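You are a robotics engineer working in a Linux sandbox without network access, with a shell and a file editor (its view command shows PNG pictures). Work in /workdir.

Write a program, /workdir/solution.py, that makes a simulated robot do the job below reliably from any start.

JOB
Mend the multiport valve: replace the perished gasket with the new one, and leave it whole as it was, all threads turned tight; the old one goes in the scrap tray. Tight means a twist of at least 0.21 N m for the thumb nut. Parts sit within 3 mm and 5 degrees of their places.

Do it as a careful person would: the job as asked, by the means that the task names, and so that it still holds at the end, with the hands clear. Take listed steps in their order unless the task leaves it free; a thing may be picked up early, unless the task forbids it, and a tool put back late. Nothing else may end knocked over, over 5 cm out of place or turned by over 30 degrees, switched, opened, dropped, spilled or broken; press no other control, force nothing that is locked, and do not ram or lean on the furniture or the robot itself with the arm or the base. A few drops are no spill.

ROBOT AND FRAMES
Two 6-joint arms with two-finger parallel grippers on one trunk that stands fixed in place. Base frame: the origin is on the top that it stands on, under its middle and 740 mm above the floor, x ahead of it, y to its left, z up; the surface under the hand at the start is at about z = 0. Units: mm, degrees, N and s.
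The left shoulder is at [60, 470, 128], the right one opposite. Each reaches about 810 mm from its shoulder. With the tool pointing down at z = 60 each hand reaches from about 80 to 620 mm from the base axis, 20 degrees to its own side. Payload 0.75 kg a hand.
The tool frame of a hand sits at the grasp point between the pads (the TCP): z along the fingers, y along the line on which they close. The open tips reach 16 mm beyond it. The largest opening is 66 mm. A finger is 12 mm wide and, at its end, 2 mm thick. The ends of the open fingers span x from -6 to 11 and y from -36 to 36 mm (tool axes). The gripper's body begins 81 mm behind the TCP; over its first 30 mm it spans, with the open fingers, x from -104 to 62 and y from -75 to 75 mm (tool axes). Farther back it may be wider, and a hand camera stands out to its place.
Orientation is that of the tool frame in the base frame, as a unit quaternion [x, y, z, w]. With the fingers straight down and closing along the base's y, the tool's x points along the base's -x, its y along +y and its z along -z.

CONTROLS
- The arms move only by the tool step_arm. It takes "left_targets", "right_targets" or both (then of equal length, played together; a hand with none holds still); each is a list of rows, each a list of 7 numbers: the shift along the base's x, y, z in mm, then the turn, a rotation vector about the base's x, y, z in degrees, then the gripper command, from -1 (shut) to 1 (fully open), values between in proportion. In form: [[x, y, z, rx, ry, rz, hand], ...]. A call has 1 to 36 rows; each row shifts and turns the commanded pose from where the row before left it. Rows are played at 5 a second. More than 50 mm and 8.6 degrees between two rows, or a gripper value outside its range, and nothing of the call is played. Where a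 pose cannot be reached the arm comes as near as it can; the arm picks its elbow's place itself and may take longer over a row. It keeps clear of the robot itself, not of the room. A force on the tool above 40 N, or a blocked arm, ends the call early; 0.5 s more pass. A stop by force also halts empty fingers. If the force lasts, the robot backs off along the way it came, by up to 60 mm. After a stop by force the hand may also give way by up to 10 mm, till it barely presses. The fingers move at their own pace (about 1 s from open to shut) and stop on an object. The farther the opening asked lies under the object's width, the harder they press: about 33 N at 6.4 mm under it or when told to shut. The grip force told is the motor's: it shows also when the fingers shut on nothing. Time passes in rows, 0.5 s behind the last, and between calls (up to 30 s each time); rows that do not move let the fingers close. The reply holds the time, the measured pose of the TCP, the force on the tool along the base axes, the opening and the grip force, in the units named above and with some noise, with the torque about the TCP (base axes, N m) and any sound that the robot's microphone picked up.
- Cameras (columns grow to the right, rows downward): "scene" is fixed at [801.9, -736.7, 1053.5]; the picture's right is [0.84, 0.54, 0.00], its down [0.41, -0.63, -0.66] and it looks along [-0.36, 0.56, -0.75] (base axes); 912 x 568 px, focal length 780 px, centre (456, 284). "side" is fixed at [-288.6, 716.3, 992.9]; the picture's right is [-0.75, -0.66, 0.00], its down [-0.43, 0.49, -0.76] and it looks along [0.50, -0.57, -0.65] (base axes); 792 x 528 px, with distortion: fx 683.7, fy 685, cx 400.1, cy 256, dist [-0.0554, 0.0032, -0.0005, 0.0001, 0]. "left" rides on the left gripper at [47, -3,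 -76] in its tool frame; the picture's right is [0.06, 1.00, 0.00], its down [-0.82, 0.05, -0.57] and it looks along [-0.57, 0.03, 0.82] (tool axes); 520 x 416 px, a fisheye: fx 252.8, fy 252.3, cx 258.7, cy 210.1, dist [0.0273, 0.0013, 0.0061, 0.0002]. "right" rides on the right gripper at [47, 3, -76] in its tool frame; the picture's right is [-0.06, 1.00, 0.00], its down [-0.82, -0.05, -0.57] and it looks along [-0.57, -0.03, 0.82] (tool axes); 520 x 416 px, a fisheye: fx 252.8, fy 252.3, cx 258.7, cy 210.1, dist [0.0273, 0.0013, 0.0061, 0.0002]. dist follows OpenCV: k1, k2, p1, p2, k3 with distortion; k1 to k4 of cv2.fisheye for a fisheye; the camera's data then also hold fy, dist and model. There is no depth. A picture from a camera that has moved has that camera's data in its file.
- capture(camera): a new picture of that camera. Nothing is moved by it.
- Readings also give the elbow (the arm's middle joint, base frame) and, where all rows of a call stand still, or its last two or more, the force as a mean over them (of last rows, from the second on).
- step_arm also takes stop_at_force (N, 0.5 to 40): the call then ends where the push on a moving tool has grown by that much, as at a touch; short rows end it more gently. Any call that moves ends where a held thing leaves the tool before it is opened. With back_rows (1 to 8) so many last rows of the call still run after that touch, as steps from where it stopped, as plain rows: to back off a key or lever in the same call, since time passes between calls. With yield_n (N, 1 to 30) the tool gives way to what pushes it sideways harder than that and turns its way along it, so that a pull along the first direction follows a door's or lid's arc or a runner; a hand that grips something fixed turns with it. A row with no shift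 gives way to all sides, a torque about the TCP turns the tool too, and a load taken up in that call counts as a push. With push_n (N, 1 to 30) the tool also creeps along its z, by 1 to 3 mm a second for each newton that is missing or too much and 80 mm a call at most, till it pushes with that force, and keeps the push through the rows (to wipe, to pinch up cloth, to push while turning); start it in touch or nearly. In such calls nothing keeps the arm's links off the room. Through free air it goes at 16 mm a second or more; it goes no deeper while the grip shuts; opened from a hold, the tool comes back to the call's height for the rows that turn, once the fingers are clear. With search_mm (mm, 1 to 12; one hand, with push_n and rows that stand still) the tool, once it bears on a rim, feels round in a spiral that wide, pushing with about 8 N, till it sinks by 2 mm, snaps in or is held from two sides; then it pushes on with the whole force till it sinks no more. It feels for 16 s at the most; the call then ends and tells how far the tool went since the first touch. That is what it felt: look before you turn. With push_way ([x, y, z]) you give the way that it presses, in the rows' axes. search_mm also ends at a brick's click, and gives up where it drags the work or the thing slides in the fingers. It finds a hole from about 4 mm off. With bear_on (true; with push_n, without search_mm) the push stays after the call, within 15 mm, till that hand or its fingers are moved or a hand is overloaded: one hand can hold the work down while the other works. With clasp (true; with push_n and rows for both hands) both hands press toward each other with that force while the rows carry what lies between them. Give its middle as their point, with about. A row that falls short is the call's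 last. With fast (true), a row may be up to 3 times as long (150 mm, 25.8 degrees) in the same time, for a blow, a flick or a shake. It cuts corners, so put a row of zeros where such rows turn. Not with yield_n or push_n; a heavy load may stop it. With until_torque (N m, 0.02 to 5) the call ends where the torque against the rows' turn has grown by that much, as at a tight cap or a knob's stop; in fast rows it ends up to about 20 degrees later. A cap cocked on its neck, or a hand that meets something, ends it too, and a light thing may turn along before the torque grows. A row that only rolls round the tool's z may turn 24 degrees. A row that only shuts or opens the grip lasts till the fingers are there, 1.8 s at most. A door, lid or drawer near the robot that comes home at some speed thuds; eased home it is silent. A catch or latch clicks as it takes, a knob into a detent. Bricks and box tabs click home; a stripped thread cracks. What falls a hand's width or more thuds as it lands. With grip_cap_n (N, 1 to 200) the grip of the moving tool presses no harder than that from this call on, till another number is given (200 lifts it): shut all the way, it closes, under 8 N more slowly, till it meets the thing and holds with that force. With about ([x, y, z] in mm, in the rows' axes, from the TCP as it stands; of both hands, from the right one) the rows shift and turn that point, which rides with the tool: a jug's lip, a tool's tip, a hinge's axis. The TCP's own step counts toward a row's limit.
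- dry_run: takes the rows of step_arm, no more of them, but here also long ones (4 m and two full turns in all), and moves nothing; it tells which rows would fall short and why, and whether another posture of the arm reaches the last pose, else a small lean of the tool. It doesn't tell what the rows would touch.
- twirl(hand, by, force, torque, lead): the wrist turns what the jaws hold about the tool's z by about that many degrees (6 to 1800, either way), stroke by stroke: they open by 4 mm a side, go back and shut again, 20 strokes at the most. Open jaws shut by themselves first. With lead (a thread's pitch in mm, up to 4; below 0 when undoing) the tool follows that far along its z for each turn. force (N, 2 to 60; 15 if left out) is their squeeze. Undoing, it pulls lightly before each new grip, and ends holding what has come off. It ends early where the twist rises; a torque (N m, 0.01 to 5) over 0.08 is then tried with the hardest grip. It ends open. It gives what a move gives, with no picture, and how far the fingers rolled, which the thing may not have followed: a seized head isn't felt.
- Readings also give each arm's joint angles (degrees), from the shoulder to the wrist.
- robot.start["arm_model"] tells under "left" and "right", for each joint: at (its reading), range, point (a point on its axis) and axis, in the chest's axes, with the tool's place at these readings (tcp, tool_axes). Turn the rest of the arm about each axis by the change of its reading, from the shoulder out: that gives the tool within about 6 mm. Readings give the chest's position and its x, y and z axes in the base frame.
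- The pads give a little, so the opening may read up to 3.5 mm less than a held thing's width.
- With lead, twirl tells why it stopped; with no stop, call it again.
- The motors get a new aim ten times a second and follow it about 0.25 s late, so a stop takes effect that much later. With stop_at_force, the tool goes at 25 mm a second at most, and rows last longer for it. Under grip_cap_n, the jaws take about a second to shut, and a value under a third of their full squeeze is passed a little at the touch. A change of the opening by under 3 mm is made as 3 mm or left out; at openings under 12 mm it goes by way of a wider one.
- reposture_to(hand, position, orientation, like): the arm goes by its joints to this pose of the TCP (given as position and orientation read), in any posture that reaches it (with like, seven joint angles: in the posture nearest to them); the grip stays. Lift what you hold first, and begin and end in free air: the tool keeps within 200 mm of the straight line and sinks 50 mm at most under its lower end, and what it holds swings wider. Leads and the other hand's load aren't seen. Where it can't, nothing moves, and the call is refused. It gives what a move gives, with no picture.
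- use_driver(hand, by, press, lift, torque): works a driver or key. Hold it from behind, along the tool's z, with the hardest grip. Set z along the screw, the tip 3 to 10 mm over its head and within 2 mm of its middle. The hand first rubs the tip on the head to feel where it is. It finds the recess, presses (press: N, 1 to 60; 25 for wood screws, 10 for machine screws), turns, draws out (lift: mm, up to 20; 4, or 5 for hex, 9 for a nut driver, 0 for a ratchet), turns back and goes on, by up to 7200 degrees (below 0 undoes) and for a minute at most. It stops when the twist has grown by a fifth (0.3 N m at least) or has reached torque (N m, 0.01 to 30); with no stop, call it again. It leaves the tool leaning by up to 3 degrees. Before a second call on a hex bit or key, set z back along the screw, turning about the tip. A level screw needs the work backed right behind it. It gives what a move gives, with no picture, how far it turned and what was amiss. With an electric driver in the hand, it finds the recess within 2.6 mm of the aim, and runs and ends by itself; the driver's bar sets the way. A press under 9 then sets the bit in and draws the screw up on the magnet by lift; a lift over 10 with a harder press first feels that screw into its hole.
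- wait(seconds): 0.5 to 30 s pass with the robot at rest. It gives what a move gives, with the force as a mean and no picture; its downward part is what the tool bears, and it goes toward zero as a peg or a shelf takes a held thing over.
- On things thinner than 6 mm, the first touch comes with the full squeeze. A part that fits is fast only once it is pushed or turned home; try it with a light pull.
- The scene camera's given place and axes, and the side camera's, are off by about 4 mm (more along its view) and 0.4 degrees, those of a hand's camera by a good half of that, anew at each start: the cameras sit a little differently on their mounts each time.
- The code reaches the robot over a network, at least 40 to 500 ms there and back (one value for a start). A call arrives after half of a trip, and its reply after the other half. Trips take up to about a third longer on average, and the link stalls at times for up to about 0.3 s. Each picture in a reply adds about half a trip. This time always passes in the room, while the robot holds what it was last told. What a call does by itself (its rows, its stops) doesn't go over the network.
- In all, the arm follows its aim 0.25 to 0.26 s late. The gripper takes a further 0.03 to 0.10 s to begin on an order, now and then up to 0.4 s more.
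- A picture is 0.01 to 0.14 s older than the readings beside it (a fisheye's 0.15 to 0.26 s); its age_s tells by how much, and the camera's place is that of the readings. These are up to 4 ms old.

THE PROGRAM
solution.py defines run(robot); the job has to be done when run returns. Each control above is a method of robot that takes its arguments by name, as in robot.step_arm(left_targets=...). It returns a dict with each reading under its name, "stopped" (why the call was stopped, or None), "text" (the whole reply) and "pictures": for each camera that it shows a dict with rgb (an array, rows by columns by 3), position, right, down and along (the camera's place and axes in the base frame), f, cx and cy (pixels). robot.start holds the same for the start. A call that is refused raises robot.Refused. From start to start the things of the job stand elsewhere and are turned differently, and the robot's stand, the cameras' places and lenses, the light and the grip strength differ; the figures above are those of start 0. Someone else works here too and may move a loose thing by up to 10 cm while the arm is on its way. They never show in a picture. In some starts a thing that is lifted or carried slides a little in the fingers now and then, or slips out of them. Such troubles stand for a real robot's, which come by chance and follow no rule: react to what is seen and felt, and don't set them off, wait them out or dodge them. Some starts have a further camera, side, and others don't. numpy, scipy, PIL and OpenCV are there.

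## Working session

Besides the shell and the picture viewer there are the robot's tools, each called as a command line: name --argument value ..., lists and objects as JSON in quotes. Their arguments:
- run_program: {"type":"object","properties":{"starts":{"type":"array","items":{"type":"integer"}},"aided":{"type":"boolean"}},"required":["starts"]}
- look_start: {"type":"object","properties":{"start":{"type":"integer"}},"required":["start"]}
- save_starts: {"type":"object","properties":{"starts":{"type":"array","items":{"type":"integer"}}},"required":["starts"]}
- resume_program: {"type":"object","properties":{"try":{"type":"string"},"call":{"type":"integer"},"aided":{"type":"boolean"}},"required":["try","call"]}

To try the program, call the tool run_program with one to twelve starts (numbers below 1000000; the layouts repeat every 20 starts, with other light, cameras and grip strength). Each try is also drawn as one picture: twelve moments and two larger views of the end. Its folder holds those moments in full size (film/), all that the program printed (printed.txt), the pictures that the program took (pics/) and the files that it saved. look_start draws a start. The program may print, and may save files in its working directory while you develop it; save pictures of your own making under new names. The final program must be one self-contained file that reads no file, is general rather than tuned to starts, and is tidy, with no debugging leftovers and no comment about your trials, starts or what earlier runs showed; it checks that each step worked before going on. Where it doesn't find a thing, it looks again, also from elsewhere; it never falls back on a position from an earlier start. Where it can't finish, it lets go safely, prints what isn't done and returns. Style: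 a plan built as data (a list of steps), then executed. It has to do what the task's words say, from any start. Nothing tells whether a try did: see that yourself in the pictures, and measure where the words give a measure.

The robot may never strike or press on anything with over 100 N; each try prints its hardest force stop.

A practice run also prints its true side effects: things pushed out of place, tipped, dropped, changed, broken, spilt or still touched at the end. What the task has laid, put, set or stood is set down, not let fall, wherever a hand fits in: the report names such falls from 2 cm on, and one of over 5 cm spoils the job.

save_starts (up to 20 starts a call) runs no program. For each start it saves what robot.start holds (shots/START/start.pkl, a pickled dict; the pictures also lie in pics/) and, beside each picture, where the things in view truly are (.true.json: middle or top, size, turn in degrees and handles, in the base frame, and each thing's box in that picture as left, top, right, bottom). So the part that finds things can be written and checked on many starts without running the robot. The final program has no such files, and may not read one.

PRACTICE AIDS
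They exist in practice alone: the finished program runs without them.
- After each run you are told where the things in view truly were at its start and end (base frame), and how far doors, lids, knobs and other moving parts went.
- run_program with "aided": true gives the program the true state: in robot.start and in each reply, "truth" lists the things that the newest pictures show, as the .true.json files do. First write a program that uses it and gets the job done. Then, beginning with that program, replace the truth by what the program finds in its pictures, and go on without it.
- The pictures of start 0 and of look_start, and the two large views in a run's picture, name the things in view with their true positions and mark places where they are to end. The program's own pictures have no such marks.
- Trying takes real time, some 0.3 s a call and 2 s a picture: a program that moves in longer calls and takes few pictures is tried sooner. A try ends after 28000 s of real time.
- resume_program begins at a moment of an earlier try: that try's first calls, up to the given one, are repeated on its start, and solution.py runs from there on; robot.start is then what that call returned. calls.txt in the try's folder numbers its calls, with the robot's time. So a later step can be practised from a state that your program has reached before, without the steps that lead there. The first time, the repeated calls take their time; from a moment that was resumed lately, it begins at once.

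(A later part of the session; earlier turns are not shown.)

```bash
cd /workdir; cat dev/geom.py dev/solid.py dev/fit.py
```

```text
from dataclasses import dataclass

import cv2
import numpy as np
from scipy.spatial.transform import Rotation


# ---------------------------------------------------------------- poses

def pose(p=(0, 0, 0), R=None):
    """A 4 x 4 pose from a place and a rotation matrix."""
    T = np.eye(4)
    T[:3, 3] = p
    if R is not None:
        T[:3, :3] = R
    return T


def turn(axis, degrees):
    return cv2.Rodrigues(np.radians(degrees) * np.eye(3)["xyz".index(axis)])[0]


def flat(x, y, z=0.0, yaw=0.0):
    """An upright pose."""
    return pose((x, y, z), turn("z", yaw))


def raised(T, height):
    return pose((0, 0, height)) @ T


def inv(T):
    return pose(-T[:3, :3].T @ T[:3, 3], T[:3, :3].T)


def apply(T, points):
    return np.asarray(points, float) @ T[:3, :3].T + T[:3, 3]


def nudge(d):
    """The pose of a six-vector: a shift in mm and a rotation vector in degrees."""
    return pose(d[:3], cv2.Rodrigues(np.radians(np.asarray(d[3:6], float)))[0])


def twist(T):
    """The six-vector of a pose."""
    return np.r_[T[:3, 3], np.degrees(cv2.Rodrigues(T[:3, :3])[0][:, 0])]


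def yaw_of(T):
    return float(np.degrees(np.arctan2(T[1, 0], T[0, 0])))


def tilt_of(T):
    return float(np.degrees(np.arccos(np.clip(T[2, 2], -1, 1))))


def wrap(angle, period=360.0):
    return (angle + period / 2) % period - period / 2


def polar(radius, degrees, z=0.0):
    return np.array([radius * np.cos(np.radians(degrees)), radius * np.sin(np.radians(degrees)), z])


def norm(v):
    return float(np.linalg.norm(v))


# ---------------------------------------------------------------- pictures

class View:
    """A picture and its camera; T is the camera's pose in the base frame."""

    def __init__(self, picture):
        self.rgb = picture["rgb"].astype(np.float32)
        self.height, self.width = self.rgb.shape[:2]
        axes = np.array([picture["right"], picture["down"], picture["along"]], float).T
        self.T = pose(picture["position"], Rotation.from_matrix(axes).as_matrix())
        self.focal = np.array([picture["f"], picture.get("fy", picture["f"])], float)
        self.centre = np.array([picture["cx"], picture["cy"]], float) - 0.5
        self.fisheye = picture.get("model") == "fisheye"
        self.dist = np.array(picture.get("dist", np.zeros(5)), float)
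        self.clear = np.ones((self.height, self.width), np.uint8)
        self.likeness = None

    def _bend(self, r):
        """The lens's factor at an angle (fisheye) or a tangent (other lenses)."""
        k, r2 = self.dist, r * r
        if self.fisheye:
            return 1 + r2 * (k[0] + r2 * (k[1] + r2 * (k[2] + r2 * k[3])))
        return 1 + r2 * (k[0] + r2 * (k[1] + r2 * k[4]))

    def pixels(self, q):
        """Pixels of points given in the camera's frame."""
        side = np.hypot(q[:, 0], q[:, 1]) + 1e-9
        r = np.arctan2(side, q[:, 2]) if self.fisheye else np.minimum(side / np.maximum(q[:, 2], 1e-6), 1.5)
        return self.centre + self.focal * q[:, :2] * (r * self._bend(r) / side)[:, None]

    def rays(self, uv):
        """Unit rays through pixels, in the camera's frame."""
        xy = (np.asarray(uv, float) - self.centre) / self.focal
        seen = np.hypot(xy[:, 0], xy[:, 1]) + 1e-9
        r = seen
        for _ in range(6):
            r = seen / self._bend(r)
        angle = r if self.fisheye else np.arctan(r)
        return np.c_[xy * (np.sin(angle) / seen)[:, None], np.cos(angle)]

    def project(self, points):
        return self.pixels(apply(inv(self.T), np.atleast_2d(points)))

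    def at_height(self, uv, z):
        """Where the rays through these pixels meet the level z."""
        d = self.rays(np.atleast_2d(uv)) @ self.T[:3, :3].T
        return self.T[:3, 3] + d * ((z - self.T[2, 3]) / np.minimum(d[:, 2], -1e-3))[:, None]

    def colours(self, uv, image=None):
        uv = np.asarray(uv, np.float32)
        grid = uv.reshape(len(uv), -1, 2)
        image = self.rgb if image is None else image
        out = cv2.remap(image, grid, None, cv2.INTER_LINEAR, borderMode=cv2.BORDER_REPLICATE)
        return out.reshape(uv.shape[:-1] + image.shape[2:])

    def shows(self, uv):
        """Which pixels lie in the picture and are not hidden by the hand."""
        u, v = np.round(uv[..., 0]).astype(int), np.round(uv[..., 1]).astype(int)
        inside = (u >= 2) & (u < self.width - 2) & (v >= 2) & (v < self.height - 2)
        return inside & (self.clear[np.clip(v, 0, self.height - 1), np.clip(u, 0, self.width - 1)] > 0)
from geom import *


# ---------------------------------------------------------------- solid models

PAINT = {"table": (140, 143, 145), "plate": (180, 180, 180), "beige": (178, 162, 128),
         "black": (54, 56, 58), "blue": (52, 98, 185), "red": (192, 46, 42), "brass": (185, 135, 35),
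         "steel": (190, 190, 190), "card": (165, 118, 76), "white": (225, 222, 210),
         "worn": (120, 98, 62), "pit": (70, 60, 45), "paper": (182, 177, 168)}
PAINTS = list(PAINT)
COLOURS = np.array(list(PAINT.values()), float)


def tube(paint, radius, z0, z1, at=(0, 0), bore=0.0, frame=np.eye(4), edges=True):
    """A cylinder, solid or bored, along the z of its frame."""
    return (True, frame @ pose((at[0], at[1], (z0 + z1) / 2)), (radius, bore, (z1 - z0) / 2), paint, edges)


def prism(paint, corners, z0, z1, frame=np.eye(4), edges=True):
    """An upright prism on a convex polygon, whose corners go round to the left."""
    corners = np.array(corners, float)
    middle = corners.mean(0)
    return (False, frame @ pose((*middle, (z0 + z1) / 2)), (corners - middle, (z1 - z0) / 2), paint, edges)


def block(paint, xs, ys, zs, frame=np.eye(4), edges=True):
    return prism(paint, [(xs[0], ys[0]), (xs[1], ys[0]), (xs[1], ys[1]), (xs[0], ys[1])], *zs, frame, edges)


def cast(solids, eye, rays):
    """Distance, paint and normal of what each ray meets first; the table lies at z = 0."""
    count = len(rays)
    far = np.where(rays[:, 2] < -1e-3, -eye[2] / np.minimum(rays[:, 2], -1e-3), 1e5)
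    paint = np.zeros(count, int)
    normal = np.tile([0.0, 0.0, 1.0], (count, 1))
    for round_, T, size, colour, _ in solids:
        to = T[:3, 3] - eye
        reach2 = size[-1] ** 2 + (size[0] ** 2 if round_ else (size[0] ** 2).sum(1).max())
        along = rays @ to
        near = np.flatnonzero(to @ to - along ** 2 <= reach2)
        if not len(near):
            continue
        o, d = -to @ T[:3, :3], rays[near] @ T[:3, :3]
        d = np.where(np.abs(d) < 1e-9, 1e-9, d)
        t, n = _hit_tube(o, d, *size) if round_ else _hit_prism(o, d, *size)
        first = (t > 0) & (t < far[near])
        near = near[first]
        far[near], paint[near], normal[near] = t[first], PAINTS.index(colour), n[first] @ T[:3, :3].T
    return far, paint, normal


def _normals(corners):
    sides = (np.roll(corners, -1, 0) - corners)[:, ::-1] * [1, -1]
    return sides / np.linalg.norm(sides, axis=1)[:, None]


def _hit_prism(o, d, corners, half):
    sides = _normals(corners)
    faces = np.vstack([np.c_[sides, np.zeros(len(sides))], [0, 0, 1], [0, 0, -1]])
    rate = d @ faces.T + 1e-12
    t = (np.r_[(sides * corners).sum(1), half, half] - faces @ o) / rate
    enter, leave = np.where(rate < 0, t, -np.inf), np.where(rate > 0, t, np.inf)
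    return np.where(enter.max(1) <= leave.min(1), enter.max(1), np.inf), faces[enter.argmax(1)]


def _hit_tube(o, d, radius, bore, half):
    t = (-np.sign(d[:, 2]) * half - o[2]) / d[:, 2]
    r = np.hypot(*(o[:2] + t[:, None] * d[:, :2]).T)
    t = np.where((r <= radius) & (r >= bore), t, np.inf)
    n = -np.sign(d) * [0, 0, 1]
    a, b = (d[:, :2] ** 2).sum(1), d[:, :2] @ o[:2]
    for wall, side in ((radius, -1), (bore, 1)):
        if wall > 0:
            disc = b * b - a * (o[:2] @ o[:2] - wall ** 2)
            tw = (-b + side * np.sqrt(np.maximum(disc, 0))) / a
            p = o + tw[:, None] * d
            hit = (disc > 0) & (np.abs(p[:, 2]) <= half) & (tw > 0) & (tw < t)
            t = np.where(hit, tw, t)
            n[hit] = -side * p[hit] * [1, 1, 0] / wall
    return t, n


def outline(solids, eye, step):
    """Points and tangents, about step mm apart, on the solids' edges as seen from eye."""
    points, tangents = [], []
    for round_, T, size, _, edges in solids:
        if not edges:
            continue
        p, t = [], []

        def line(a, b):
            n = max(1, int(norm(b - a) / step + 0.37))
            p.append(a + (b - a) * ((np.arange(n) + 0.5) / n)[:, None])
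            t.append(np.tile((b - a) / norm(b - a), (n, 1)))

        if round_:
            radius, bore, half = size
            o = (eye - T[:3, 3]) @ T[:3, :3]
            for r in (radius, bore) if bore else (radius,):
                a = np.linspace(0, 2 * np.pi, max(8, int(2 * np.pi * r / step + 0.37)), endpoint=False)
                for z in (half, -half):
                    p.append(np.c_[r * np.cos(a), r * np.sin(a), np.full(len(a), z)])
                    t.append(np.c_[-np.sin(a), np.cos(a), np.zeros(len(a))])
            spread = np.degrees(np.arccos(min(1.0, radius / (norm(o[:2]) + 1e-9))))
            for side in (-spread, spread):
                a = np.degrees(np.arctan2(o[1], o[0])) + side
                line(polar(radius, a, -half), polar(radius, a, half))
        else:
            corners, half = size
            for a, b in zip(corners, np.roll(corners, -1, 0)):
                line(np.r_[a, half], np.r_[b, half])
                if half > 0.2:
                    line(np.r_[a, -half], np.r_[b, -half])
                    line(np.r_[a, -half], np.r_[a, half])
        points.append(apply(T, np.vstack(p)))
        tangents.append(np.vstack(t) @ T[:3, :3].T)
    return np.vstack(points), np.vstack(tangents)


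def distance(solids, points):
    """How far each point is from the nearest of the solids; below 0 inside."""
    nearest = np.full(len(points), np.inf)
    for round_, T, size, _, _ in solids:
        p = (points - T[:3, 3]) @ T[:3, :3]
        if round_:
            r = np.hypot(p[:, 0], p[:, 1])
            side = np.maximum(r - size[0], size[1] - r) if size[1] else r - size[0]
        else:
            sides = _normals(size[0])
            side = (p[:, :2] @ sides.T - (sides * size[0]).sum(1)).max(1)
        end = np.abs(p[:, 2]) - size[-1]
        nearest = np.minimum(nearest, np.where((side > 0) & (end > 0), np.hypot(side, end), np.maximum(side, end)))
    return nearest


def shade(paint, normal):
    """The colour to expect of a surface: upright faces are darker than those that face up."""
    return COLOURS[paint] * (0.68 + 0.32 * normal[:, 2:3])


def placed(solids, T):
    return [(round_, T @ local, *rest) for round_, local, *rest in solids]
from solid import *


# ---------------------------------------------------------------- fitting models to pictures

OPPONENT = np.array([[1, 1, 1], [1, 0, -1], [1, -2, 1]]) * np.array([[1 / 3], [0.9], [0.5]])


def tone(rgb):
    """Log brightness and two log colour ratios; their steps don't depend on light or colour cast."""
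    return np.log(np.maximum(rgb, 0) + 14.0) @ OPPONENT.T


class Thing:
    """A model at a pose. doubt: how far off the pose may be along and about its own axes."""

    def __init__(self, solids, T, doubt=None, edges=True):
        self.solids, self.T, self.edges = solids, T.copy(), edges
        self.doubt = None if doubt is None else np.array(doubt, float)
        self.support, self.seen, self.spread = 0.0, 0, None


class Edges:
    """The model edges that a view should show, with the colours expected on their two sides."""

    def __init__(self, view, things, spacing=4.0):
        eye, to_camera = view.T[:3, 3], inv(view.T)
        world = [s for thing in things for s in placed(thing.solids, thing.T)]
        points, tangents, owner = [], [], []
        for k, thing in enumerate(things):
            if thing.edges:
                away = max(norm(thing.T[:3, 3] + thing.T[:3, :3] @ thing.solids[-1][1][:3, 3] - eye), 60.0)
                p, t = outline(placed(thing.solids, thing.T), eye, spacing * away / view.focal[0])
                points.append(p), tangents.append(t), owner.append(np.full(len(p), k))
        points, tangents, owner = np.vstack(points), np.vstack(tangents), np.concatenate(owner)
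        q = apply(to_camera, points)
        uv = view.pixels(q)
        way = view.pixels(apply(to_camera, points + 0.05 * tangents)) - uv
        length = np.linalg.norm(way, axis=1)
        away = np.linalg.norm(q, axis=1)
        normal = way[:, ::-1] * [1, -1] / (length[:, None] + 1e-12)
        keep = (q[:, 2] > 5) & (length * away / view.focal[0] > 0.012)
        keep &= view.shows(uv + 3 * normal) & view.shows(uv - 3 * normal)
        keep[keep] = cast(world, eye, (points[keep] - eye) / away[keep, None])[0] > away[keep] - 0.25
        index = np.flatnonzero(keep)
        sides = np.vstack([uv[index] + s * normal[index] for s in (-2.0, -0.4, 0.4, 2.0)])
        _, paint, facing = cast(world, eye, view.rays(sides) @ view.T[:3, :3].T)
        far_a, a, b, far_b = np.split(tone(shade(paint, facing)), 4)
        size = np.linalg.norm(b - a, axis=1)
        clean = np.linalg.norm(far_a - a, axis=1) + np.linalg.norm(far_b - b, axis=1) < 0.45 * size
        good = (size > 0.12) & clean
        index = index[good]
        self.source = index
        self.points, self.uv, self.normal, self.owner = points[index], uv[index], normal[index], owner[index]
        self.sides = (far_a[good], far_b[good])
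        self.step = (far_b - far_a)[good]
        paint = np.split(paint, 4)
        self.paints = np.c_[paint[1], paint[2]][good]

    def response(self, before, after):
        """From 0 to 1: how like the expected step the one from before to after is."""
        size = np.linalg.norm(self.step, axis=1)[:, None]
        d = after - before
        along = np.einsum("nkc,nc->nk", d, self.step) / size
        across = np.sqrt(np.maximum((d * d).sum(2) - along ** 2, 0))
        return np.clip((along - 0.7 * across) / (0.5 * size + 0.04), 0, 1)

    def match(self, view, reach):
        """For each edge point, how far along its normal the picture's edge lies, and a weight."""
        offsets = np.arange(-reach - 3, reach + 3.01, 0.5)
        line = self.uv[:, None] + offsets[None, :, None] * self.normal[:, None]
        across = self.normal[:, None, ::-1] * [1, -1]
        rgb = sum(view.colours(line + k * across) for k in (-1.0, 0.0, 1.0)) / 3
        tones = tone(rgb)
        before, after = (tones[:, 1:-11] + tones[:, 2:-10]) / 2, (tones[:, 10:-2] + tones[:, 11:-1]) / 2
        like = self.response(before, after) * view.shows(line[:, 6:-6])
        change = rgb[:, 10:-2] - rgb[:, 2:-10]
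        change /= np.linalg.norm(change, axis=2, keepdims=True) + 1e-6
        slopes = [((rgb[:, 7 + k:len(offsets) - 5 + k] - rgb[:, 5 + k:len(offsets) - 7 + k]) * change).sum(2)
                  for k in (-1, 0, 1)]
        peak = (slopes[1] >= slopes[0]) & (slopes[1] > slopes[2]) & (slopes[1] > 1.5)
        middle = offsets[6:-6]
        score = like * peak * (1 - 0.5 * (middle / (reach + 0.5)) ** 2) * slopes[1].clip(0) ** 0.25
        rows, best = np.arange(len(score)), score.argmax(1)
        lo, mid, hi = (s[rows, best] for s in slopes)
        fine = 0.25 * (hi - lo) / np.maximum(2 * mid - lo - hi, 1e-6)
        weight = np.where(score[rows, best] > 0, like[rows, best] * np.clip(mid / 12, 0, 1), 0)
        return middle[best] + np.clip(fine, -0.5, 0.5), weight

    def best_shift(self, view, reach, which=None):
        """The shift in pixels, reach at most, that lays the edges best on the picture, and its score."""
        chosen = np.arange(len(self.uv)) if which is None else np.flatnonzero(self.owner == which)
        chosen = chosen[::max(1, len(chosen) // 250)]
        if not len(chosen):
            return np.zeros(2), 0.0
        tones = tone(cv2.GaussianBlur(view.rgb, (0, 0), 0.8)).astype(np.float32)
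        steps = np.arange(-reach, reach + 0.1, 2.0)
        shifts = np.stack(np.meshgrid(steps, steps), -1).reshape(-1, 2)
        at, normal = self.uv[chosen, None] + shifts, self.normal[chosen, None]
        whole, self.step = self.step, self.step[chosen]
        like = self.response(view.colours(at - 2.2 * normal, tones), view.colours(at + 2.2 * normal, tones))
        self.step = whole
        score = (like * view.shows(at)).mean(0)
        return shifts[score.argmax()], float(score.max())


def aim_camera(view, things, reach, which=None):
    """Turn a view's camera so that the model falls on what the picture shows."""
    edges = Edges(view, things, 6.0)
    shift, score = edges.best_shift(view, reach, which)
    if score > 0:
        middle = edges.uv.mean(0)
        expected, found = view.rays([middle, middle + shift])
        view.T = view.T @ nudge(np.r_[0, 0, 0, np.degrees(np.cross(found, expected))])
    return score


def fit(view, things, doubt=None, reaches=(6, 4, 2.5, 2), pivot=np.eye(4), spacing=4.0):
    """Move the camera (by doubt, about pivot in its frame) and the doubtful things onto the picture's edges."""
    loose = [k for k, thing in enumerate(things) if thing.doubt is not None]
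    doubts = np.concatenate([np.full(6, 1e-6) if doubt is None else np.array(doubt, float)]
                            + [things[k].doubt for k in loose]).clip(1e-6)
    home = [view.T @ pivot] + [things[k].T.copy() for k in loose]
    x, back = np.zeros(len(doubts)), inv(pivot)
    info = np.diag(doubts ** -2.0)
    for reach in reaches:
        edges = Edges(view, things, spacing)
        if len(edges.uv) < 8:
            return None
        offset, weight = edges.match(view, reach)
        goal = (edges.uv * edges.normal).sum(1) + offset
        mine = [edges.owner == k for k in loose]
        local = [apply(inv(things[k].T), edges.points[m]) for k, m in zip(loose, mine)]

        def misfit(x):
            points = edges.points.copy()
            for j, m in enumerate(mine):
                points[m] = apply(home[j + 1] @ nudge(x[6 * j + 6:6 * j + 12]), local[j])
            uv = view.pixels(apply(inv(home[0] @ nudge(x[:6]) @ back), points))
            return (uv * edges.normal).sum(1) - goal

        r = misfit(x)
        J = np.zeros((len(r), len(x)))
        for i in np.flatnonzero(doubts > 1e-5):
            J[:, i] = (misfit(x + 0.01 * np.eye(len(x))[i]) - r) / 0.01
        dx = np.zeros(len(x))
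        for scale in np.geomspace(reach, max(0.25 * reach, 0.6), 6):
            w = weight / (1 + ((r + J @ dx) / scale) ** 2) ** 2 / max(scale, 1.0) ** 2
            info = J.T @ (J * w[:, None]) + np.diag(doubts ** -2.0)
            dx = -np.linalg.solve(info, J.T @ (w * r) + x / doubts ** 2)
        x = x + dx
        view.T = home[0] @ nudge(x[:6]) @ back
        for j, k in enumerate(loose):
            things[k].T = home[j + 1] @ nudge(x[6 * j + 6:6 * j + 12])
    edges.miss, edges.weight = r + J @ dx, weight
    agree = (np.abs(edges.miss) < 1.0) & (weight > 0.15)
    covariance = np.linalg.inv(info)
    spread = np.sqrt(np.diag(covariance))
    view.spread, view.covariance = spread[:6], covariance[:6, :6]
    for k, thing in enumerate(things):
        thing.seen = int((agree & (edges.owner == k)).sum())
        thing.support = thing.seen / max(1, int((edges.owner == k).sum()))
        if k in loose:
            thing.spread = spread[6 * loose.index(k) + 6:][:6]
    return edges
```

```bash
cd /workdir; cat dev/hand.py dev/parts.py dev/find.py
```

```text
from fit import *


# ---------------------------------------------------------------- the hand in its own camera

FINGER_EDGES = np.array([[[9.8, -0.18, 16.45], [0.12, 0.08, 15.79]],
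                         [[-2.74, -0.42, 11.48], [-22.38, -5.89, -42.95]],
                         [[9.54, -4.4, 11.18], [17.03, -20.26, -25.8]]])
FINGER_SHAPE = np.array([[18.6, -23.6, -33.0], [9.2, -2.4, 16.6], [10.2, 0.1, 16.6], [-1.0, 0.2, 16.0],
                         [-26.0, -6.7, -53.0], [-22.0, -6.0, -80.0]])


def mount_of(side):
    """The hand camera's nominal pose in the tool frame."""
    s = 1 if side == "right" else -1
    axes = np.array([[-0.0602 * s, -0.8168, -0.5738], [0.9982, -0.0493 * s, -0.0346 * s], [0.0, -0.5748, 0.8183]])
    return pose((47.0, 2.85 * s, -75.6), Rotation.from_matrix(axes).as_matrix())


def hide_fingers(view, mount, gap):
    """Mark the fingers, the hand and the dark rim of the lens as hiding the picture."""
    view.clear[:] = 0
    cv2.circle(view.clear, tuple(int(c) for c in view.centre), int(1.1 * view.focal[0]), 1, -1)
    view.clear[385:] = 0
    t = np.linspace(0, 1, 8)[:, None, None]
    shape = (FINGER_SHAPE[:-1] * (1 - t) + FINGER_SHAPE[1:] * t).transpose(1, 0, 2).reshape(-1, 3)
    for side, rim in ((1, -50), (-1, view.width + 50)):
        uv = view.pixels(apply(inv(mount), (shape - [0, gap / 2, 0]) * [1, side, 1]))
        corners = [[uv[-1, 0], 500], [rim, 500], [rim, uv[0, 1] - 6]]
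        polygon = np.round(np.vstack([uv, corners])).astype(np.int32)
        cv2.fillPoly(view.clear, [polygon], 0)
        cv2.polylines(view.clear, [polygon], True, 0, 3)


def fit_mount(shots, mount):
    """The hand camera's true pose in the tool frame, from the fingers' edges in (view, gap) pairs."""
    t = np.linspace(0.1, 0.9, 16)[:, None, None]
    line = (FINGER_EDGES[:, 0] * (1 - t) + FINGER_EDGES[:, 1] * t).reshape(-1, 3)
    way = np.tile(FINGER_EDGES[:, 1] - FINGER_EDGES[:, 0], (16, 1))
    outward = np.tile([1, 1, -1], 16)
    doubt, x = np.array([2.5, 2.5, 2.5, 0.1, 0.1, 0.15]), np.zeros(6)
    for reach in (20, 14, 8, 4, 2):
        rows = []
        for view, gap in shots:
            for side in (1, -1):
                points = (line - [0, gap / 2, 0]) * [1, side, 1]
                uv = view.pixels(apply(inv(mount @ nudge(x)), points))
                normal = (view.pixels(apply(inv(mount @ nudge(x)), points + 0.002 * way * [1, side, 1])) - uv)
                normal = normal[:, ::-1] * [1, -1] * (side * outward / np.linalg.norm(normal, axis=1))[:, None]
                offsets = np.arange(-reach - 3, reach + 3.01, 0.5)
                grey = view.colours(uv[:, None] + offsets[None, :, None] * normal[:, None]).mean(2)
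                slope, inner, outer = grey[:, 2:] - grey[:, :-2], grey[:, :-12], grey[:, 12:]
                k, best = np.arange(len(uv)), (slope[:, 5:-5] / (inner + 15) ** 1.5).argmax(1)
                lo, mid, hi = (slope[k, best + j] for j in (4, 5, 6))
                miss = -offsets[6:-6][best] - np.clip(0.25 * (hi - lo) / np.maximum(2 * mid - lo - hi, 1e-6), -0.5, 0.5)
                J = [((view.pixels(apply(inv(mount @ nudge(x + 0.01 * e)), points)) - uv) * normal).sum(1) / 0.01
                     for e in np.eye(6)]
                rows.append(np.c_[np.array(J).T, miss][(outer[k, best] > 1.6 * inner[k, best]) & (mid > 4)])
        rows, dx = np.vstack(rows), np.zeros(6)
        J, miss = rows[:, :6], rows[:, 6]
        for scale in np.geomspace(reach, max(0.15 * reach, 0.4), 8):
            w = 1 / (1 + ((miss + J @ dx) / scale) ** 2) ** 2 / max(scale, 0.7) ** 2
            dx = -np.linalg.solve(J.T @ (J * w[:, None]) + np.diag(doubt ** -2), J.T @ (w * miss) + x / doubt ** 2)
        x = x + dx
    return mount @ nudge(x), float((np.abs(miss + J @ dx) < 0.7).sum() / (96 * len(shots)))
from hand import *


# ---------------------------------------------------------------- the things of the job
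# Each model has its origin on its axis, at its underside; the arrows and the lever point along -x.

STUDS = [polar(84, angle) for angle in (0, 115, -115)]
SPOKES = [flat(0, 0, 0, 72 * k) for k in range(5)]
EARS = [flat(0, 0, 0, angle) for angle in (0, 115, -115)]
PORTS = [flat(0, 0, 34, angle) @ pose(R=turn("y", 90)) for angle in (0, 90, -90)]


def arrow(tip, base, half_width, z):
    return prism("red", [(-tip, 0), (-base, -half_width), (-base, half_width)], z, z + 0.1)


def wheel(paint):
    return ([tube(paint, 52.0, 0, 8, bore=46.4)] + [block(paint, (12, 47), (-2.6, 2.6), (0, 8), f) for f in SPOKES]
            + [tube(paint, 12.9, 0, 8, bore=7.0)])


BODY = ([block("plate", (-84.7, 84.7), (-84.7, 84.7), (0, 4.2)), tube("beige", 59, 4.2, 67.5, bore=45.2)]
        + [tube("beige", 21.5, 50, 98.7, bore=17, frame=f) for f in PORTS]
        + [tube("black", 25.2, 85.7, 97.8, bore=21, frame=f) for f in PORTS]
        + [tube("beige", 11.0, 65.7, 75, (84, 0), frame=f) for f in EARS]
        + [block("beige", (55, 84), (-10.9, 10.9), (65.7, 75), f) for f in EARS]
        + [tube("steel", 2.3, 75, 93, (84, 0), frame=f) for f in EARS]
        + [tube("beige", 63.8, 67.5, 75, bore=52.8)])
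CHAMBERS = ([tube("pit", 45.1, 20, 68, bore=44.9, edges=False), tube("pit", 45, 20, 30, edges=False),
             tube("beige", 52.8, 68, 69, bore=45), arrow(62.5, 54.6, 4.8, 75)]
            + [block("beige", (10, 46), (-3.5, 3.5), (68.7, 69), f) for f in SPOKES]
            + [block("pit", (10, 45), (-3.5, 3.5), (30, 68.7), f, edges=False) for f in SPOKES]
            + [tube("pit", 13.1, 30, 68.7, edges=False), tube("beige", 13.1, 68.7, 69), tube("steel", 5.5, 69, 81.4)])
COVER = ([tube("black", 10.9, 0, 5.6, (84, 0), 4.0, f) for f in EARS]
         + [block("black", (55, 78.5), (-8.8, 8.8), (0, 5.6), f) for f in EARS]
         + [tube("black", 62.9, 0, 5.6, bore=54), tube("black", 57.4, 5.6, 32, bore=9.6),
            tube("black", 19.5, 32, 49.6, bore=9.6)])
ROTOR = [tube("white", 50.2, 0, 7.8), arrow(45, 21.5, 10.9, 7.8), arrow(5.6, -3.9, 4.2, 66), tube("white", 8.9, 7.8, 66)]
NUT = [tube("brass", 9.0, 0, 3.3), tube("brass", 5.9, 3.3, 31.3), tube("blue", 14.3, 31.3, 46)]
LEVER = [block("red", (-65.1, 0), (-7.7, 7.7), (7, 17.5)), tube("red", 14.95, 0.8, 18.7)]
CARD = ([block("card", (-58.4, 58.4), (y - 3.2, y + 3.2), (3, 12)) for y in (29.6, -29.6)]
        + [block("card", (-62.3, 62.3), (-62.3, 62.3), (0, 3))])
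TRAY = ([block("red", (far - 2.5, far), (-half, half), (4, 32), flat(0, 0, 0, 45 * k))
         for k, (far, half) in enumerate([(78.5, 71.5), (106.0, 5.0)] * 4)]
        + [block("red", (-75, 75), (-75, 75), (0, 4), edges=False)])
LEAFLET = [block("paper", (-96, 96), (-210, 210), (0, 2)),
           block("paper", (0, 3), (-210, 210), (0, 304), pose((-96, 0, 2), turn("y", 30)))]
ROBOT = [tube("black", 55, 0, 90), tube("black", 30, 90, 700)] + [tube("black", 105, 0, 100, (60, y)) for y in (470, -470)]


@dataclass(eq=False)
class Kind:
    """A kind of thing: how it looks, how the hand takes it and how it goes into its seat."""
    solids: list
    paints: tuple = ()        # the colours by which it is found
    period: float = 360.0     # the turn after which it looks the same; 0 if it is round
    sketch: list = None       # a plainer model to find it by
    rests: tuple = (np.eye(4),)  # the ways in which it can lie
    grips: list = ()          # where the middle of the pads goes, with the heading of the hand
    pad: float = 0.0          # how far ahead of the TCP that middle is
    width: float = 0.0        # the fingers' gap when they hold it
    opening: float = 0.0      # the fingers' gap round it
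    mouths: tuple = ()        # the heights over its seat at which it enters something
    lift: float = 40.0        # how far it is lifted to come clear of its seat

    def __post_init__(self):
        self.shell = outline(self.solids, np.array([0, 0, 2e4]), 9.0)[0]
        self.size = float(np.linalg.norm(self.shell, axis=1).max())


def all_round(height):
    return [flat(0, 0, height, heading) for heading in range(0, 360, 15)]


def gasket(paint):
    return Kind(wheel(paint), (paint,), 72.0, rests=(flat(0, 0, 12), np.eye(4)), pad=13.5, width=4.2, opening=18.0,
                grips=[f @ flat(25, 0, 5, heading) for f in SPOKES for heading in (0, 180)], mouths=(14, 6))


SEATS = {"lever": flat(0, 0, 129), "cover": flat(0, 0, 75), "rotor": flat(0, 0, 77),
         "old gasket": flat(0, 0, 69), "new gasket": flat(0, 0, 69),
         **{f"nut {k + 1}": flat(*stud[:2], 81) for k, stud in enumerate(STUDS)}}
NUTS = [name for name in SEATS if name.startswith("nut")]
KINDS = {
    "lever": Kind(LEVER, ("red",), pad=7.5, width=28.9, opening=46.0, mouths=(14,),
                  grips=[flat(0, 0, 10.5, a + b) for a in (0, 180) for b in (0, 20, -20)]),
    "cover": Kind(COVER, ("black",), grips=all_round(42), pad=9, width=39.4, opening=56.0, mouths=(42, 18), lift=85.0),
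    "rotor": Kind(ROTOR, ("white", "red"), grips=all_round(54), pad=6, width=17.0, opening=36.0, mouths=(6,)),
    "old gasket": gasket("worn"),
    "new gasket": gasket("black"),
    **dict.fromkeys(NUTS, Kind(NUT, ("blue",), 0.0, grips=all_round(39), pad=6.5, width=27.3, opening=42.0, mouths=(12,))),
    "card": Kind(CARD, ("card",), 180.0, [block("card", (-62, 62), (-62, 62), (0, 4))]),
    "tray": Kind(TRAY, ("red",), 90.0, [block("red", (-80, 80), (-80, 80), (0, 18))]),
    "leaflet": Kind(LEAFLET),
    "robot": Kind(ROBOT),
    "body": Kind(BODY + CHAMBERS),
}
VALVE = Kind(BODY + [s for name in ["cover", *NUTS, "lever"] for s in placed(KINDS[name].solids, SEATS[name])],
             ("blue", "red", "black"))
from parts import *


# ---------------------------------------------------------------- finding things by their colours

BENCH = np.array([[-40.0, 720.0], [-600.0, 600.0]])
RIVALS = ("table", "black", "blue", "red", "card")


def grid(bounds, cell, z=0.0):
    x, y = np.meshgrid(*(np.arange(lo, hi, cell) for lo, hi in bounds))
    return np.stack([x, y, np.full_like(x, z)], -1)


def likeness(view):
    """For each pixel, how likely each paint is, once the table has been made grey."""
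    if view.likeness is None:
        uv = view.project(grid(BENCH, 8.0).reshape(-1, 3))
        seen = view.colours(uv[view.shows(uv)])
        tones = tone(seen)
        grey = seen[(np.abs(tones[:, 1:]).max(1) < 0.3) & (tones[:, 0] > 4.3)]
        gain = COLOURS[0] / np.median(grey, 0) if len(grey) > 20 else 1.0
        tones = tone(cv2.GaussianBlur(view.rgb, (0, 0), 0.7) * gain).astype(np.float32)
        odds = {}
        for name, paint in zip(PAINTS, tone(COLOURS) * [1, 0.85, 0.85] - [0.04, 0, 0]):
            spread = np.r_[0.22, np.full(2, 0.04 + 0.28 * norm(paint[1:]))]
            odds[name] = np.exp(-0.5 * (((tones - paint) / spread).astype(np.float32) ** 2).sum(2))
        rivals = sum(odds[name] for name in RIVALS) + 0.01
        view.likeness = {name: odd / (rivals + odd * (name not in RIVALS)) for name, odd in odds.items()}
    return view.likeness


def plan_view(view, image, points, unseen):
    """What a picture-sized map holds at a grid of points."""
    local = apply(inv(view.T), points.reshape(-1, 3))
    uv = view.pixels(local).reshape(*points.shape[:2], 2)
    ahead = local[:, 2].reshape(points.shape[:2]) > 5
    return np.where(view.shows(uv) & ahead, view.colours(uv, image), unseen).astype(np.float32)


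def stencils(solids, paints):
    """A model from above: the size of a cell, and for each telling paint and level a stencil that sums to zero."""
    eye = np.array([0, 0, 2e4])
    corners = outline(solids, eye, 10.0)[0]
    radius, height = np.hypot(*corners[:, :2].T).max(), corners[:, 2].max()
    cell, margin = max(2.0, radius / 32), 6 + 0.1 * radius
    half = int((radius + margin) / cell + 1) * cell
    cells = grid([(-half, half + 1)] * 2, cell)
    rays = cells.reshape(-1, 3) - eye
    rays /= np.linalg.norm(rays, axis=1)[:, None]
    far, paint, _ = cast(solids, eye, rays)
    z, paint = (eye[2] + far * rays[:, 2]).reshape(cells.shape[:2]), paint.reshape(cells.shape[:2])
    level, found = np.round(z / max(10.0, height / 6)), []
    around = cv2.getStructuringElement(cv2.MORPH_ELLIPSE, (2 * int(margin / cell) + 1,) * 2)
    for name in paints:
        mine = paint == PAINTS.index(name)
        parts = [mine & (level == k) for k in np.unique(level[mine])]
        parts = [part for part in parts if part.sum() > 0.1 * mine.sum()]
        for part in parts:
            beside = (cv2.dilate(part.astype(np.uint8), around) > 0) & ~mine
            stencil = part / part.sum() - beside / max(beside.sum(), 1)
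            share = part.sum() / sum(p.sum() for p in parts) / len(paints)
            found.append((name, z[part].mean(), (share * stencil).astype(np.float32)))
    return cell, found


def candidates(view, solids, paints, turns, bounds, count=3):
    """The upright poses, best first, at which a model's colours show in a view, with their scores."""
    cell, parts = stencils(solids, paints)
    size = len(parts[0][2])
    bounds = np.array(bounds) + np.array([-0.5, 0.5]) * size * cell
    maps = [plan_view(view, likeness(view)[name], grid(bounds, cell, z), 0.2) for name, z, _ in parts]
    best, yaws = np.zeros_like(maps[0]), np.zeros_like(maps[0])
    for yaw in turns:
        M = cv2.getRotationMatrix2D(((size - 1) / 2,) * 2, -yaw, 1.0)
        score = sum(cv2.filter2D(image, -1, cv2.warpAffine(stencil, M, (size, size)))
                    for image, (_, _, stencil) in zip(maps, parts))
        yaws[score > best] = yaw
        best = np.maximum(best, score)
    rim, found = size // 2, []
    best[:rim], best[-rim:], best[:, :rim], best[:, -rim:] = 0, 0, 0, 0
    for _ in range(count):
        _, score, _, (i, j) = cv2.minMaxLoc(best)
        found.append((flat(*(bounds[:, 0] + [i * cell, j * cell]), 0, yaws[j, i]), score))
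        cv2.circle(best, (i, j), size // 4, 0, -1)
    return found


def find(view, kind, bounds, others=(), taken=()):
    """The thing of this kind whose edges a view shows best, away from the places taken; or None."""
    found = []
    for rest in kind.rests:
        turns = np.arange(0, kind.period if tilt_of(rest) < 1 else 360, 9.0) if kind.period or tilt_of(rest) > 1 else [0.0]
        for T, score in candidates(view, placed(kind.sketch or kind.solids, rest), kind.paints, turns, bounds, 3 + len(taken)):
            if score > 0.17 and all(norm((T @ rest)[:2, 3] - place[:2]) > 18 for place in taken):
                thing = Thing(kind.solids, T @ rest, [7, 7, 2, 1, 1, 6])
                fit(view, [thing, *others], None, (10, 6, 4, 2.5, 2))
                thing.score = score  # DEV
                if thing.seen >= 20 and thing.support > 0.42:
                    found.append((thing.support + 0.5 * score, thing))
    return max(found, key=lambda pair: pair[0])[1] if found else None


class Floor:
    """Which parts of the table the pictures have shown bare, and which like paper."""
    CELL = 5.0
    BOUNDS = np.array([[-100.0, 900.0], [-700.0, 700.0]])

    def __init__(self):
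        self.points = grid(self.BOUNDS, self.CELL)
        self.bare, self.paper = np.zeros((2, *self.points.shape[:2]), np.float32)

    def add(self, view):
        maps = likeness(view)
        self.bare = np.maximum(self.bare, plan_view(view, maps["table"] * (1 - maps["paper"]), self.points, 0))
        self.paper = np.maximum(self.paper, plan_view(view, maps["paper"], self.points, 0))

    def at(self, image, points):
        i, j = np.round((points[..., :2] - self.BOUNDS[:, 0]) / self.CELL).astype(int).T
        return image[np.clip(j, 0, image.shape[0] - 1), np.clip(i, 0, image.shape[1] - 1)].T

    def leaflet(self):
        """Where a sheet of the leaflet's width stands facing the robot, with bare table before and beside it."""
        bare = np.clip(self.bare / 0.4, 0, 1)
        image = cv2.GaussianBlur(self.paper * (1 - bare) - bare, (0, 0), 1.0)
        front, side = np.linspace(-195, 195, 14), np.linspace(-85, -35, 4)
        rims = [np.array([(-96 + d, y, 0) for y in front] + [(x, s * (210 - d), 0) for x in side for s in (1, -1)])
                for d in (10, -14)]
        places, best = grid([(250, 760), (-300, 300)], self.CELL).reshape(-1, 1, 3), (0.0, None)
        for yaw in np.arange(-45, 46, 3.0):
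            inner, outer = (self.at(image, places + rim @ turn("z", yaw).T).mean(1) for rim in rims)
            k = (inner - outer).argmax()
            best = max(best, (inner[k] - outer[k], flat(*places[k, 0], yaw)), key=lambda pair: pair[0])
        self.score = best[0]  # DEV
        return best[1] if best[0] > 0.9 else None
```

```bash
cd /workdir; cat dev/arm.py
```

```text
from find import *


# ---------------------------------------------------------------- arms

JOINTS = [0, 1, 3, 4, 5, 6]
PLAY = np.array([0.14, 0.74, 0.46, 0.14, 0.23, 0.19])  # degrees that friction lets each joint trail its command
SAG = np.array([0.0, 0.12, 0.08, 0.04, 0.0, 0.0])      # each joint's give, by its lever under the hand's weight
SLACK = np.array([1.5, 3.0, 6.0, 5.0, 5.0, 5.0])       # degrees that plans keep away from the joints' limits
SWING = 76.5                                           # beyond this the first joint meets the trunk
STRETCH = 18.0                                         # the elbow is nearly straight at this angle
DOWN = pose(R=np.diag([-1.0, 1.0, -1.0]))
OPEN = 66.0


class Trouble(Exception):
    """A step did not go as planned."""


def heading(T):
    """The yaw of a tool pose, told by the line on which the fingers close."""
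    return float(np.degrees(np.arctan2(-T[0, 1], T[1, 1])))


def gap_between(A, B):
    """The shift and turn, along the base's axes, that lead from A to B."""
    return twist(pose(B[:3, 3] - A[:3, 3], B[:3, :3] @ A[:3, :3].T))


def between(A, B, share):
    step = nudge(gap_between(A, B) * share)
    return pose(A[:3, 3] + step[:3, 3], step[:3, :3] @ A[:3, :3])


def leaning(lean, ahead, aside=0.0):
    """The tool's pose, leant about its closing line, when its point (aside, 0, ahead) is at the origin."""
    return pose(R=turn("y", lean)) @ DOWN @ pose((-aside, 0, -ahead))


class Arm:
    """One arm: its kinematics, the error of its readings as learnt from pictures, and its moves."""

    def __init__(self, robot, side):
        self.robot, self.side = robot, side
        model = robot.start["arm_model"][side]
        chest = pose(robot.start["chest position"])
        self.zero, self.limits = np.array(model["at"])[JOINTS], np.array(model["range"])[JOINTS] + [2.0, -2.0]
        self.limits[0, 1] = SWING
        self.axes = np.array(model["axis"], float)[JOINTS]
        self.axes /= np.linalg.norm(self.axes, axis=1)[:, None]
        self.points = apply(chest, np.array(model["point"])[JOINTS])
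        self.tool = chest @ pose(model["tcp"], Rotation.from_matrix(np.array(model["tool_axes"]).T).as_matrix())
        self.shoulder, self.outward = self.points[1], np.sign(self.points[1][1])
        self.wrist = apply(inv(self.tool), self.points[4])
        self.length = norm(self.points[2] - self.points[1]) + norm(self.points[4] - self.points[2])
        self.error = np.zeros(12)
        self.covariance = np.diag(np.array([1.0, 1.0, 1.0, 3.0, 3.0, 3.0, 12.0, 12.0, 4.0, 0.7, 0.7, 1.0]) ** 2)
        self.mount = mount_of(side)
        self.lag, self.opening, self.told = np.zeros(6), OPEN, OPEN
        self.load = self.hold = None
        self.read(robot.start)

    def read(self, reply):
        self.q = np.array(reply[self.side + "_joint angles"], float)[JOINTS]
        T, J = self.chain(self.q)
        miss = np.array(reply[self.side + "_position"]) - T[:3, 3]
        self.q += np.clip(J[:3].T @ np.linalg.solve(J[:3] @ J[:3].T + 30 * np.eye(3), miss), -0.05, 0.05)
        self.gap = reply[self.side + "_finger_gap"]
        self.wrist_torque = float(np.array(reply[self.side + "_torque"]) @ T[:3, 2])
        self.heard = reply.get("heard", "")
        self.reply = reply  # DEV

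    # -- kinematics

    def chain(self, q):
        """The tool's pose at these joint angles, as the robot reads it, and its Jacobian per degree."""
        T, axes, points = np.eye(4), np.zeros((6, 3)), np.zeros((6, 3))
        for j, (axis, point) in enumerate(zip(self.axes, self.points)):
            axes[j], points[j] = T[:3, :3] @ axis, T[:3, :3] @ point + T[:3, 3]
            R = cv2.Rodrigues(axis * np.radians(q[j] - self.zero[j]))[0]
            T = T @ pose(point - R @ point, R)
        T = T @ self.tool
        return T, np.vstack([np.radians(np.cross(axes, T[:3, 3] - points).T), axes.T])

    def stand(self, error):
        """The error of the arm's stand, as a pose."""
        return pose(self.points[0]) @ nudge(error[6:]) @ pose(-self.points[0])

    def true(self, q, error=None):
        error = self.error if error is None else error
        return self.stand(error) @ self.chain(q + error[:6])[0]

    @property
    def T(self):
        return self.true(self.q)

    def learn(self, T, covariance):
        """Take in that the tool is truly at T; the covariance is along the tool's axes."""
        here = self.T
        H = np.array([twist(inv(here) @ self.true(self.q, self.error + 0.01 * e)) for e in np.eye(12)]).T / 0.01
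        self.covariance += np.diag(np.array([0, 0, 0, 0.04, 0.04, 0.04, 0.2, 0.2, 0.2, 0, 0, 0]) ** 2)
        noise = 2 * covariance + np.diag(np.array([0.15, 0.15, 0.15, 0.05, 0.05, 0.05]) ** 2)
        gain = self.covariance @ H.T @ np.linalg.inv(H @ self.covariance @ H.T + noise)
        self.error += gain @ twist(inv(here) @ T)
        self.covariance = (np.eye(12) - gain @ H) @ self.covariance

    def solve(self, T, near=None, slack=0.0):
        """Joint angles that put the tool truly at T, going on from those given as near; or None."""
        goal = inv(self.stand(self.error)) @ T
        out, was = apply(goal, self.wrist) - self.shoulder, self.points[4] - self.shoulder
        bearing = np.degrees(np.arctan2(out[1], out[0]) - np.arctan2(was[1], was[0]))
        swing = self.zero[0] + bearing * self.axes[0, 2]
        if norm(out) > self.length or swing - self.error[0] > SWING + 0.5:
            return None
        if near is None:
            q = np.array([swing, 10.0, 70.0, 0.0, 90.0, 0.0])
            now, J = self.chain(q)
            q[5] = wrap(heading(goal) - heading(now)) * np.sign(J[5, 5])
        else:
            q = near + self.error[:6]
        for _ in range(25):
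            now, J = self.chain(q)
            miss = gap_between(now, goal)
            if np.abs(miss).max() < 0.005:
                bent, q = q[2] > STRETCH + slack * SLACK[2], q - self.error[:6]
                q[5] = wrap(q[5]) if near is None else q[5]
                inside = (q > self.limits[:, 0] + slack * SLACK) & (q < self.limits[:, 1] - slack * SLACK)
                return q if bent and inside.all() else None
            step = np.linalg.solve(J.T @ J + 1e-4 * np.eye(6), J.T @ miss)
            q = q + step / max(1.0, np.abs(step).max() / 25)
            q[2] = max(q[2], STRETCH - 3)
        return None

    def trace(self, poses, q=None):
        """Joint angles through these poses, one after the other."""
        path = [self.q if q is None else q]
        for T in poses:
            path.append(self.solve(T, path[-1], -0.3))
            if path[-1] is None:
                raise Trouble(f"the {self.side} hand cannot reach {np.round(T[:3, 3])}")
        return path[1:]

    def line(self, goal, pace):
        """Joint angles along the straight line to the goal, pace mm a row."""
        here, step = self.T, gap_between(self.T, goal)
        count = int(max(norm(step[:3]) / pace, norm(step[3:]) / np.clip(pace / 2, 1, 7.5))) + 1
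        return self.trace([between(here, goal, (k + 1) / count) for k in range(count)])

    def off(self, goal, point=(0, 0, 0)):
        """The shift that takes a point of the tool to where it is at the goal, and the turn left."""
        return gap_between(self.T @ pose(point), goal @ pose(point))

    # -- moves

    def command(self, q):
        """The commanded pose under which the arm hangs at these joint angles."""
        return self.chain(q + SAG * self.chain(q)[1][2])[0]

    def play(self, steps, **options):
        """Play rows; a change of the opening comes first, in a row of its own."""
        steps = [np.zeros(6)] * (self.opening != self.told) + list(steps)
        rows, self.told = [[*(float(x) for x in step), self.opening / 33 - 1] for step in steps], self.opening
        reply = self.robot.step_arm(**{self.side + "_targets": rows}, **options)
        self.read(reply)
        if reply["stopped"]:
            self.lag = np.clip(-SAG * self.chain(self.q)[1][2], -PLAY, PLAY)
            if "until_torque" not in options and "search_mm" not in options:
                raise Trouble(reply["stopped"])
        return reply["stopped"]

    def follow(self, path, rest=0, touching=False, **options):
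        """Lead the joints along a path, commanding each beyond its friction's play.

        What is left between command and arm counts as a press if the hand is touching, else as the arm's own error.
        """
        q, lag, steps, marks = self.q, self.lag, [], []
        aim = self.command(q + lag)
        first = np.clip(lag + 12 * (path[0] - q), -PLAY, PLAY)
        if np.abs(first - lag).max() > 0.3 and not touching:
            path = [q] + list(path)
        for goal in path:
            lag = np.clip(lag + 12 * (goal - q), -PLAY, PLAY) if goal is not q else lag + 0.85 * (first - lag)
            q, before = goal, aim
            aim = self.command(q + lag)
            step = gap_between(before, aim)
            rolls = norm(np.cross(step[3:], aim[:3, 2])) < 0.15 and norm(step[:3]) < 0.5
            parts = int(max(norm(step[:3]) / 49, norm(step[3:]) / (23.8 if rolls else 8.5))) + 1
            steps += [step / parts] * parts
            marks += [q + lag] * parts
        steps += [np.zeros(6)] * rest
        marks += marks[-1:] * rest
        for k in range(0, len(steps), 35):
            before = self.q
            if self.play(steps[k:k + 35], **options):
                return True
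            self.lag = marks[k:k + 35][-1] - self.q
            if not touching:
                self.lag = np.clip(self.lag, -PLAY, PLAY)
                self.lag += 0.5 * (np.abs(self.q - before) > 0.15) * (lag - self.lag)
        return False

    def move(self, goal, pace=8.0, rest=1, touching=False):
        self.follow(self.line(goal, pace), rest, touching)

    def settle(self, goal, within, point=(0, 0, 0), tries=3):
        """Correct what friction has left over on the way to a pose."""
        for _ in range(tries):
            d = self.off(goal, point)
            if norm(d[:2]) < within and abs(d[2]) < 0.8 + within and norm(d[3:]) < 0.5 + 0.5 * within:
                break
            self.move(goal)

    def relax(self):
        """Take the command back to where the arm is, so that it presses on nothing."""
        self.play([gap_between(self.command(self.q + self.lag), self.command(self.q))])
        self.lag = np.zeros(6)

    def grip(self, opening, cap=200.0):
        self.opening = opening
        self.play([np.zeros(6)], grip_cap_n=cap)

    def view(self):
        """A new picture of the hand's camera, placed where the camera is thought to be."""
        view = View(self.robot.capture(camera=self.side)["pictures"][self.side])
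        view.T = self.T @ self.mount
        hide_fingers(view, self.mount, self.gap)
        return view
```

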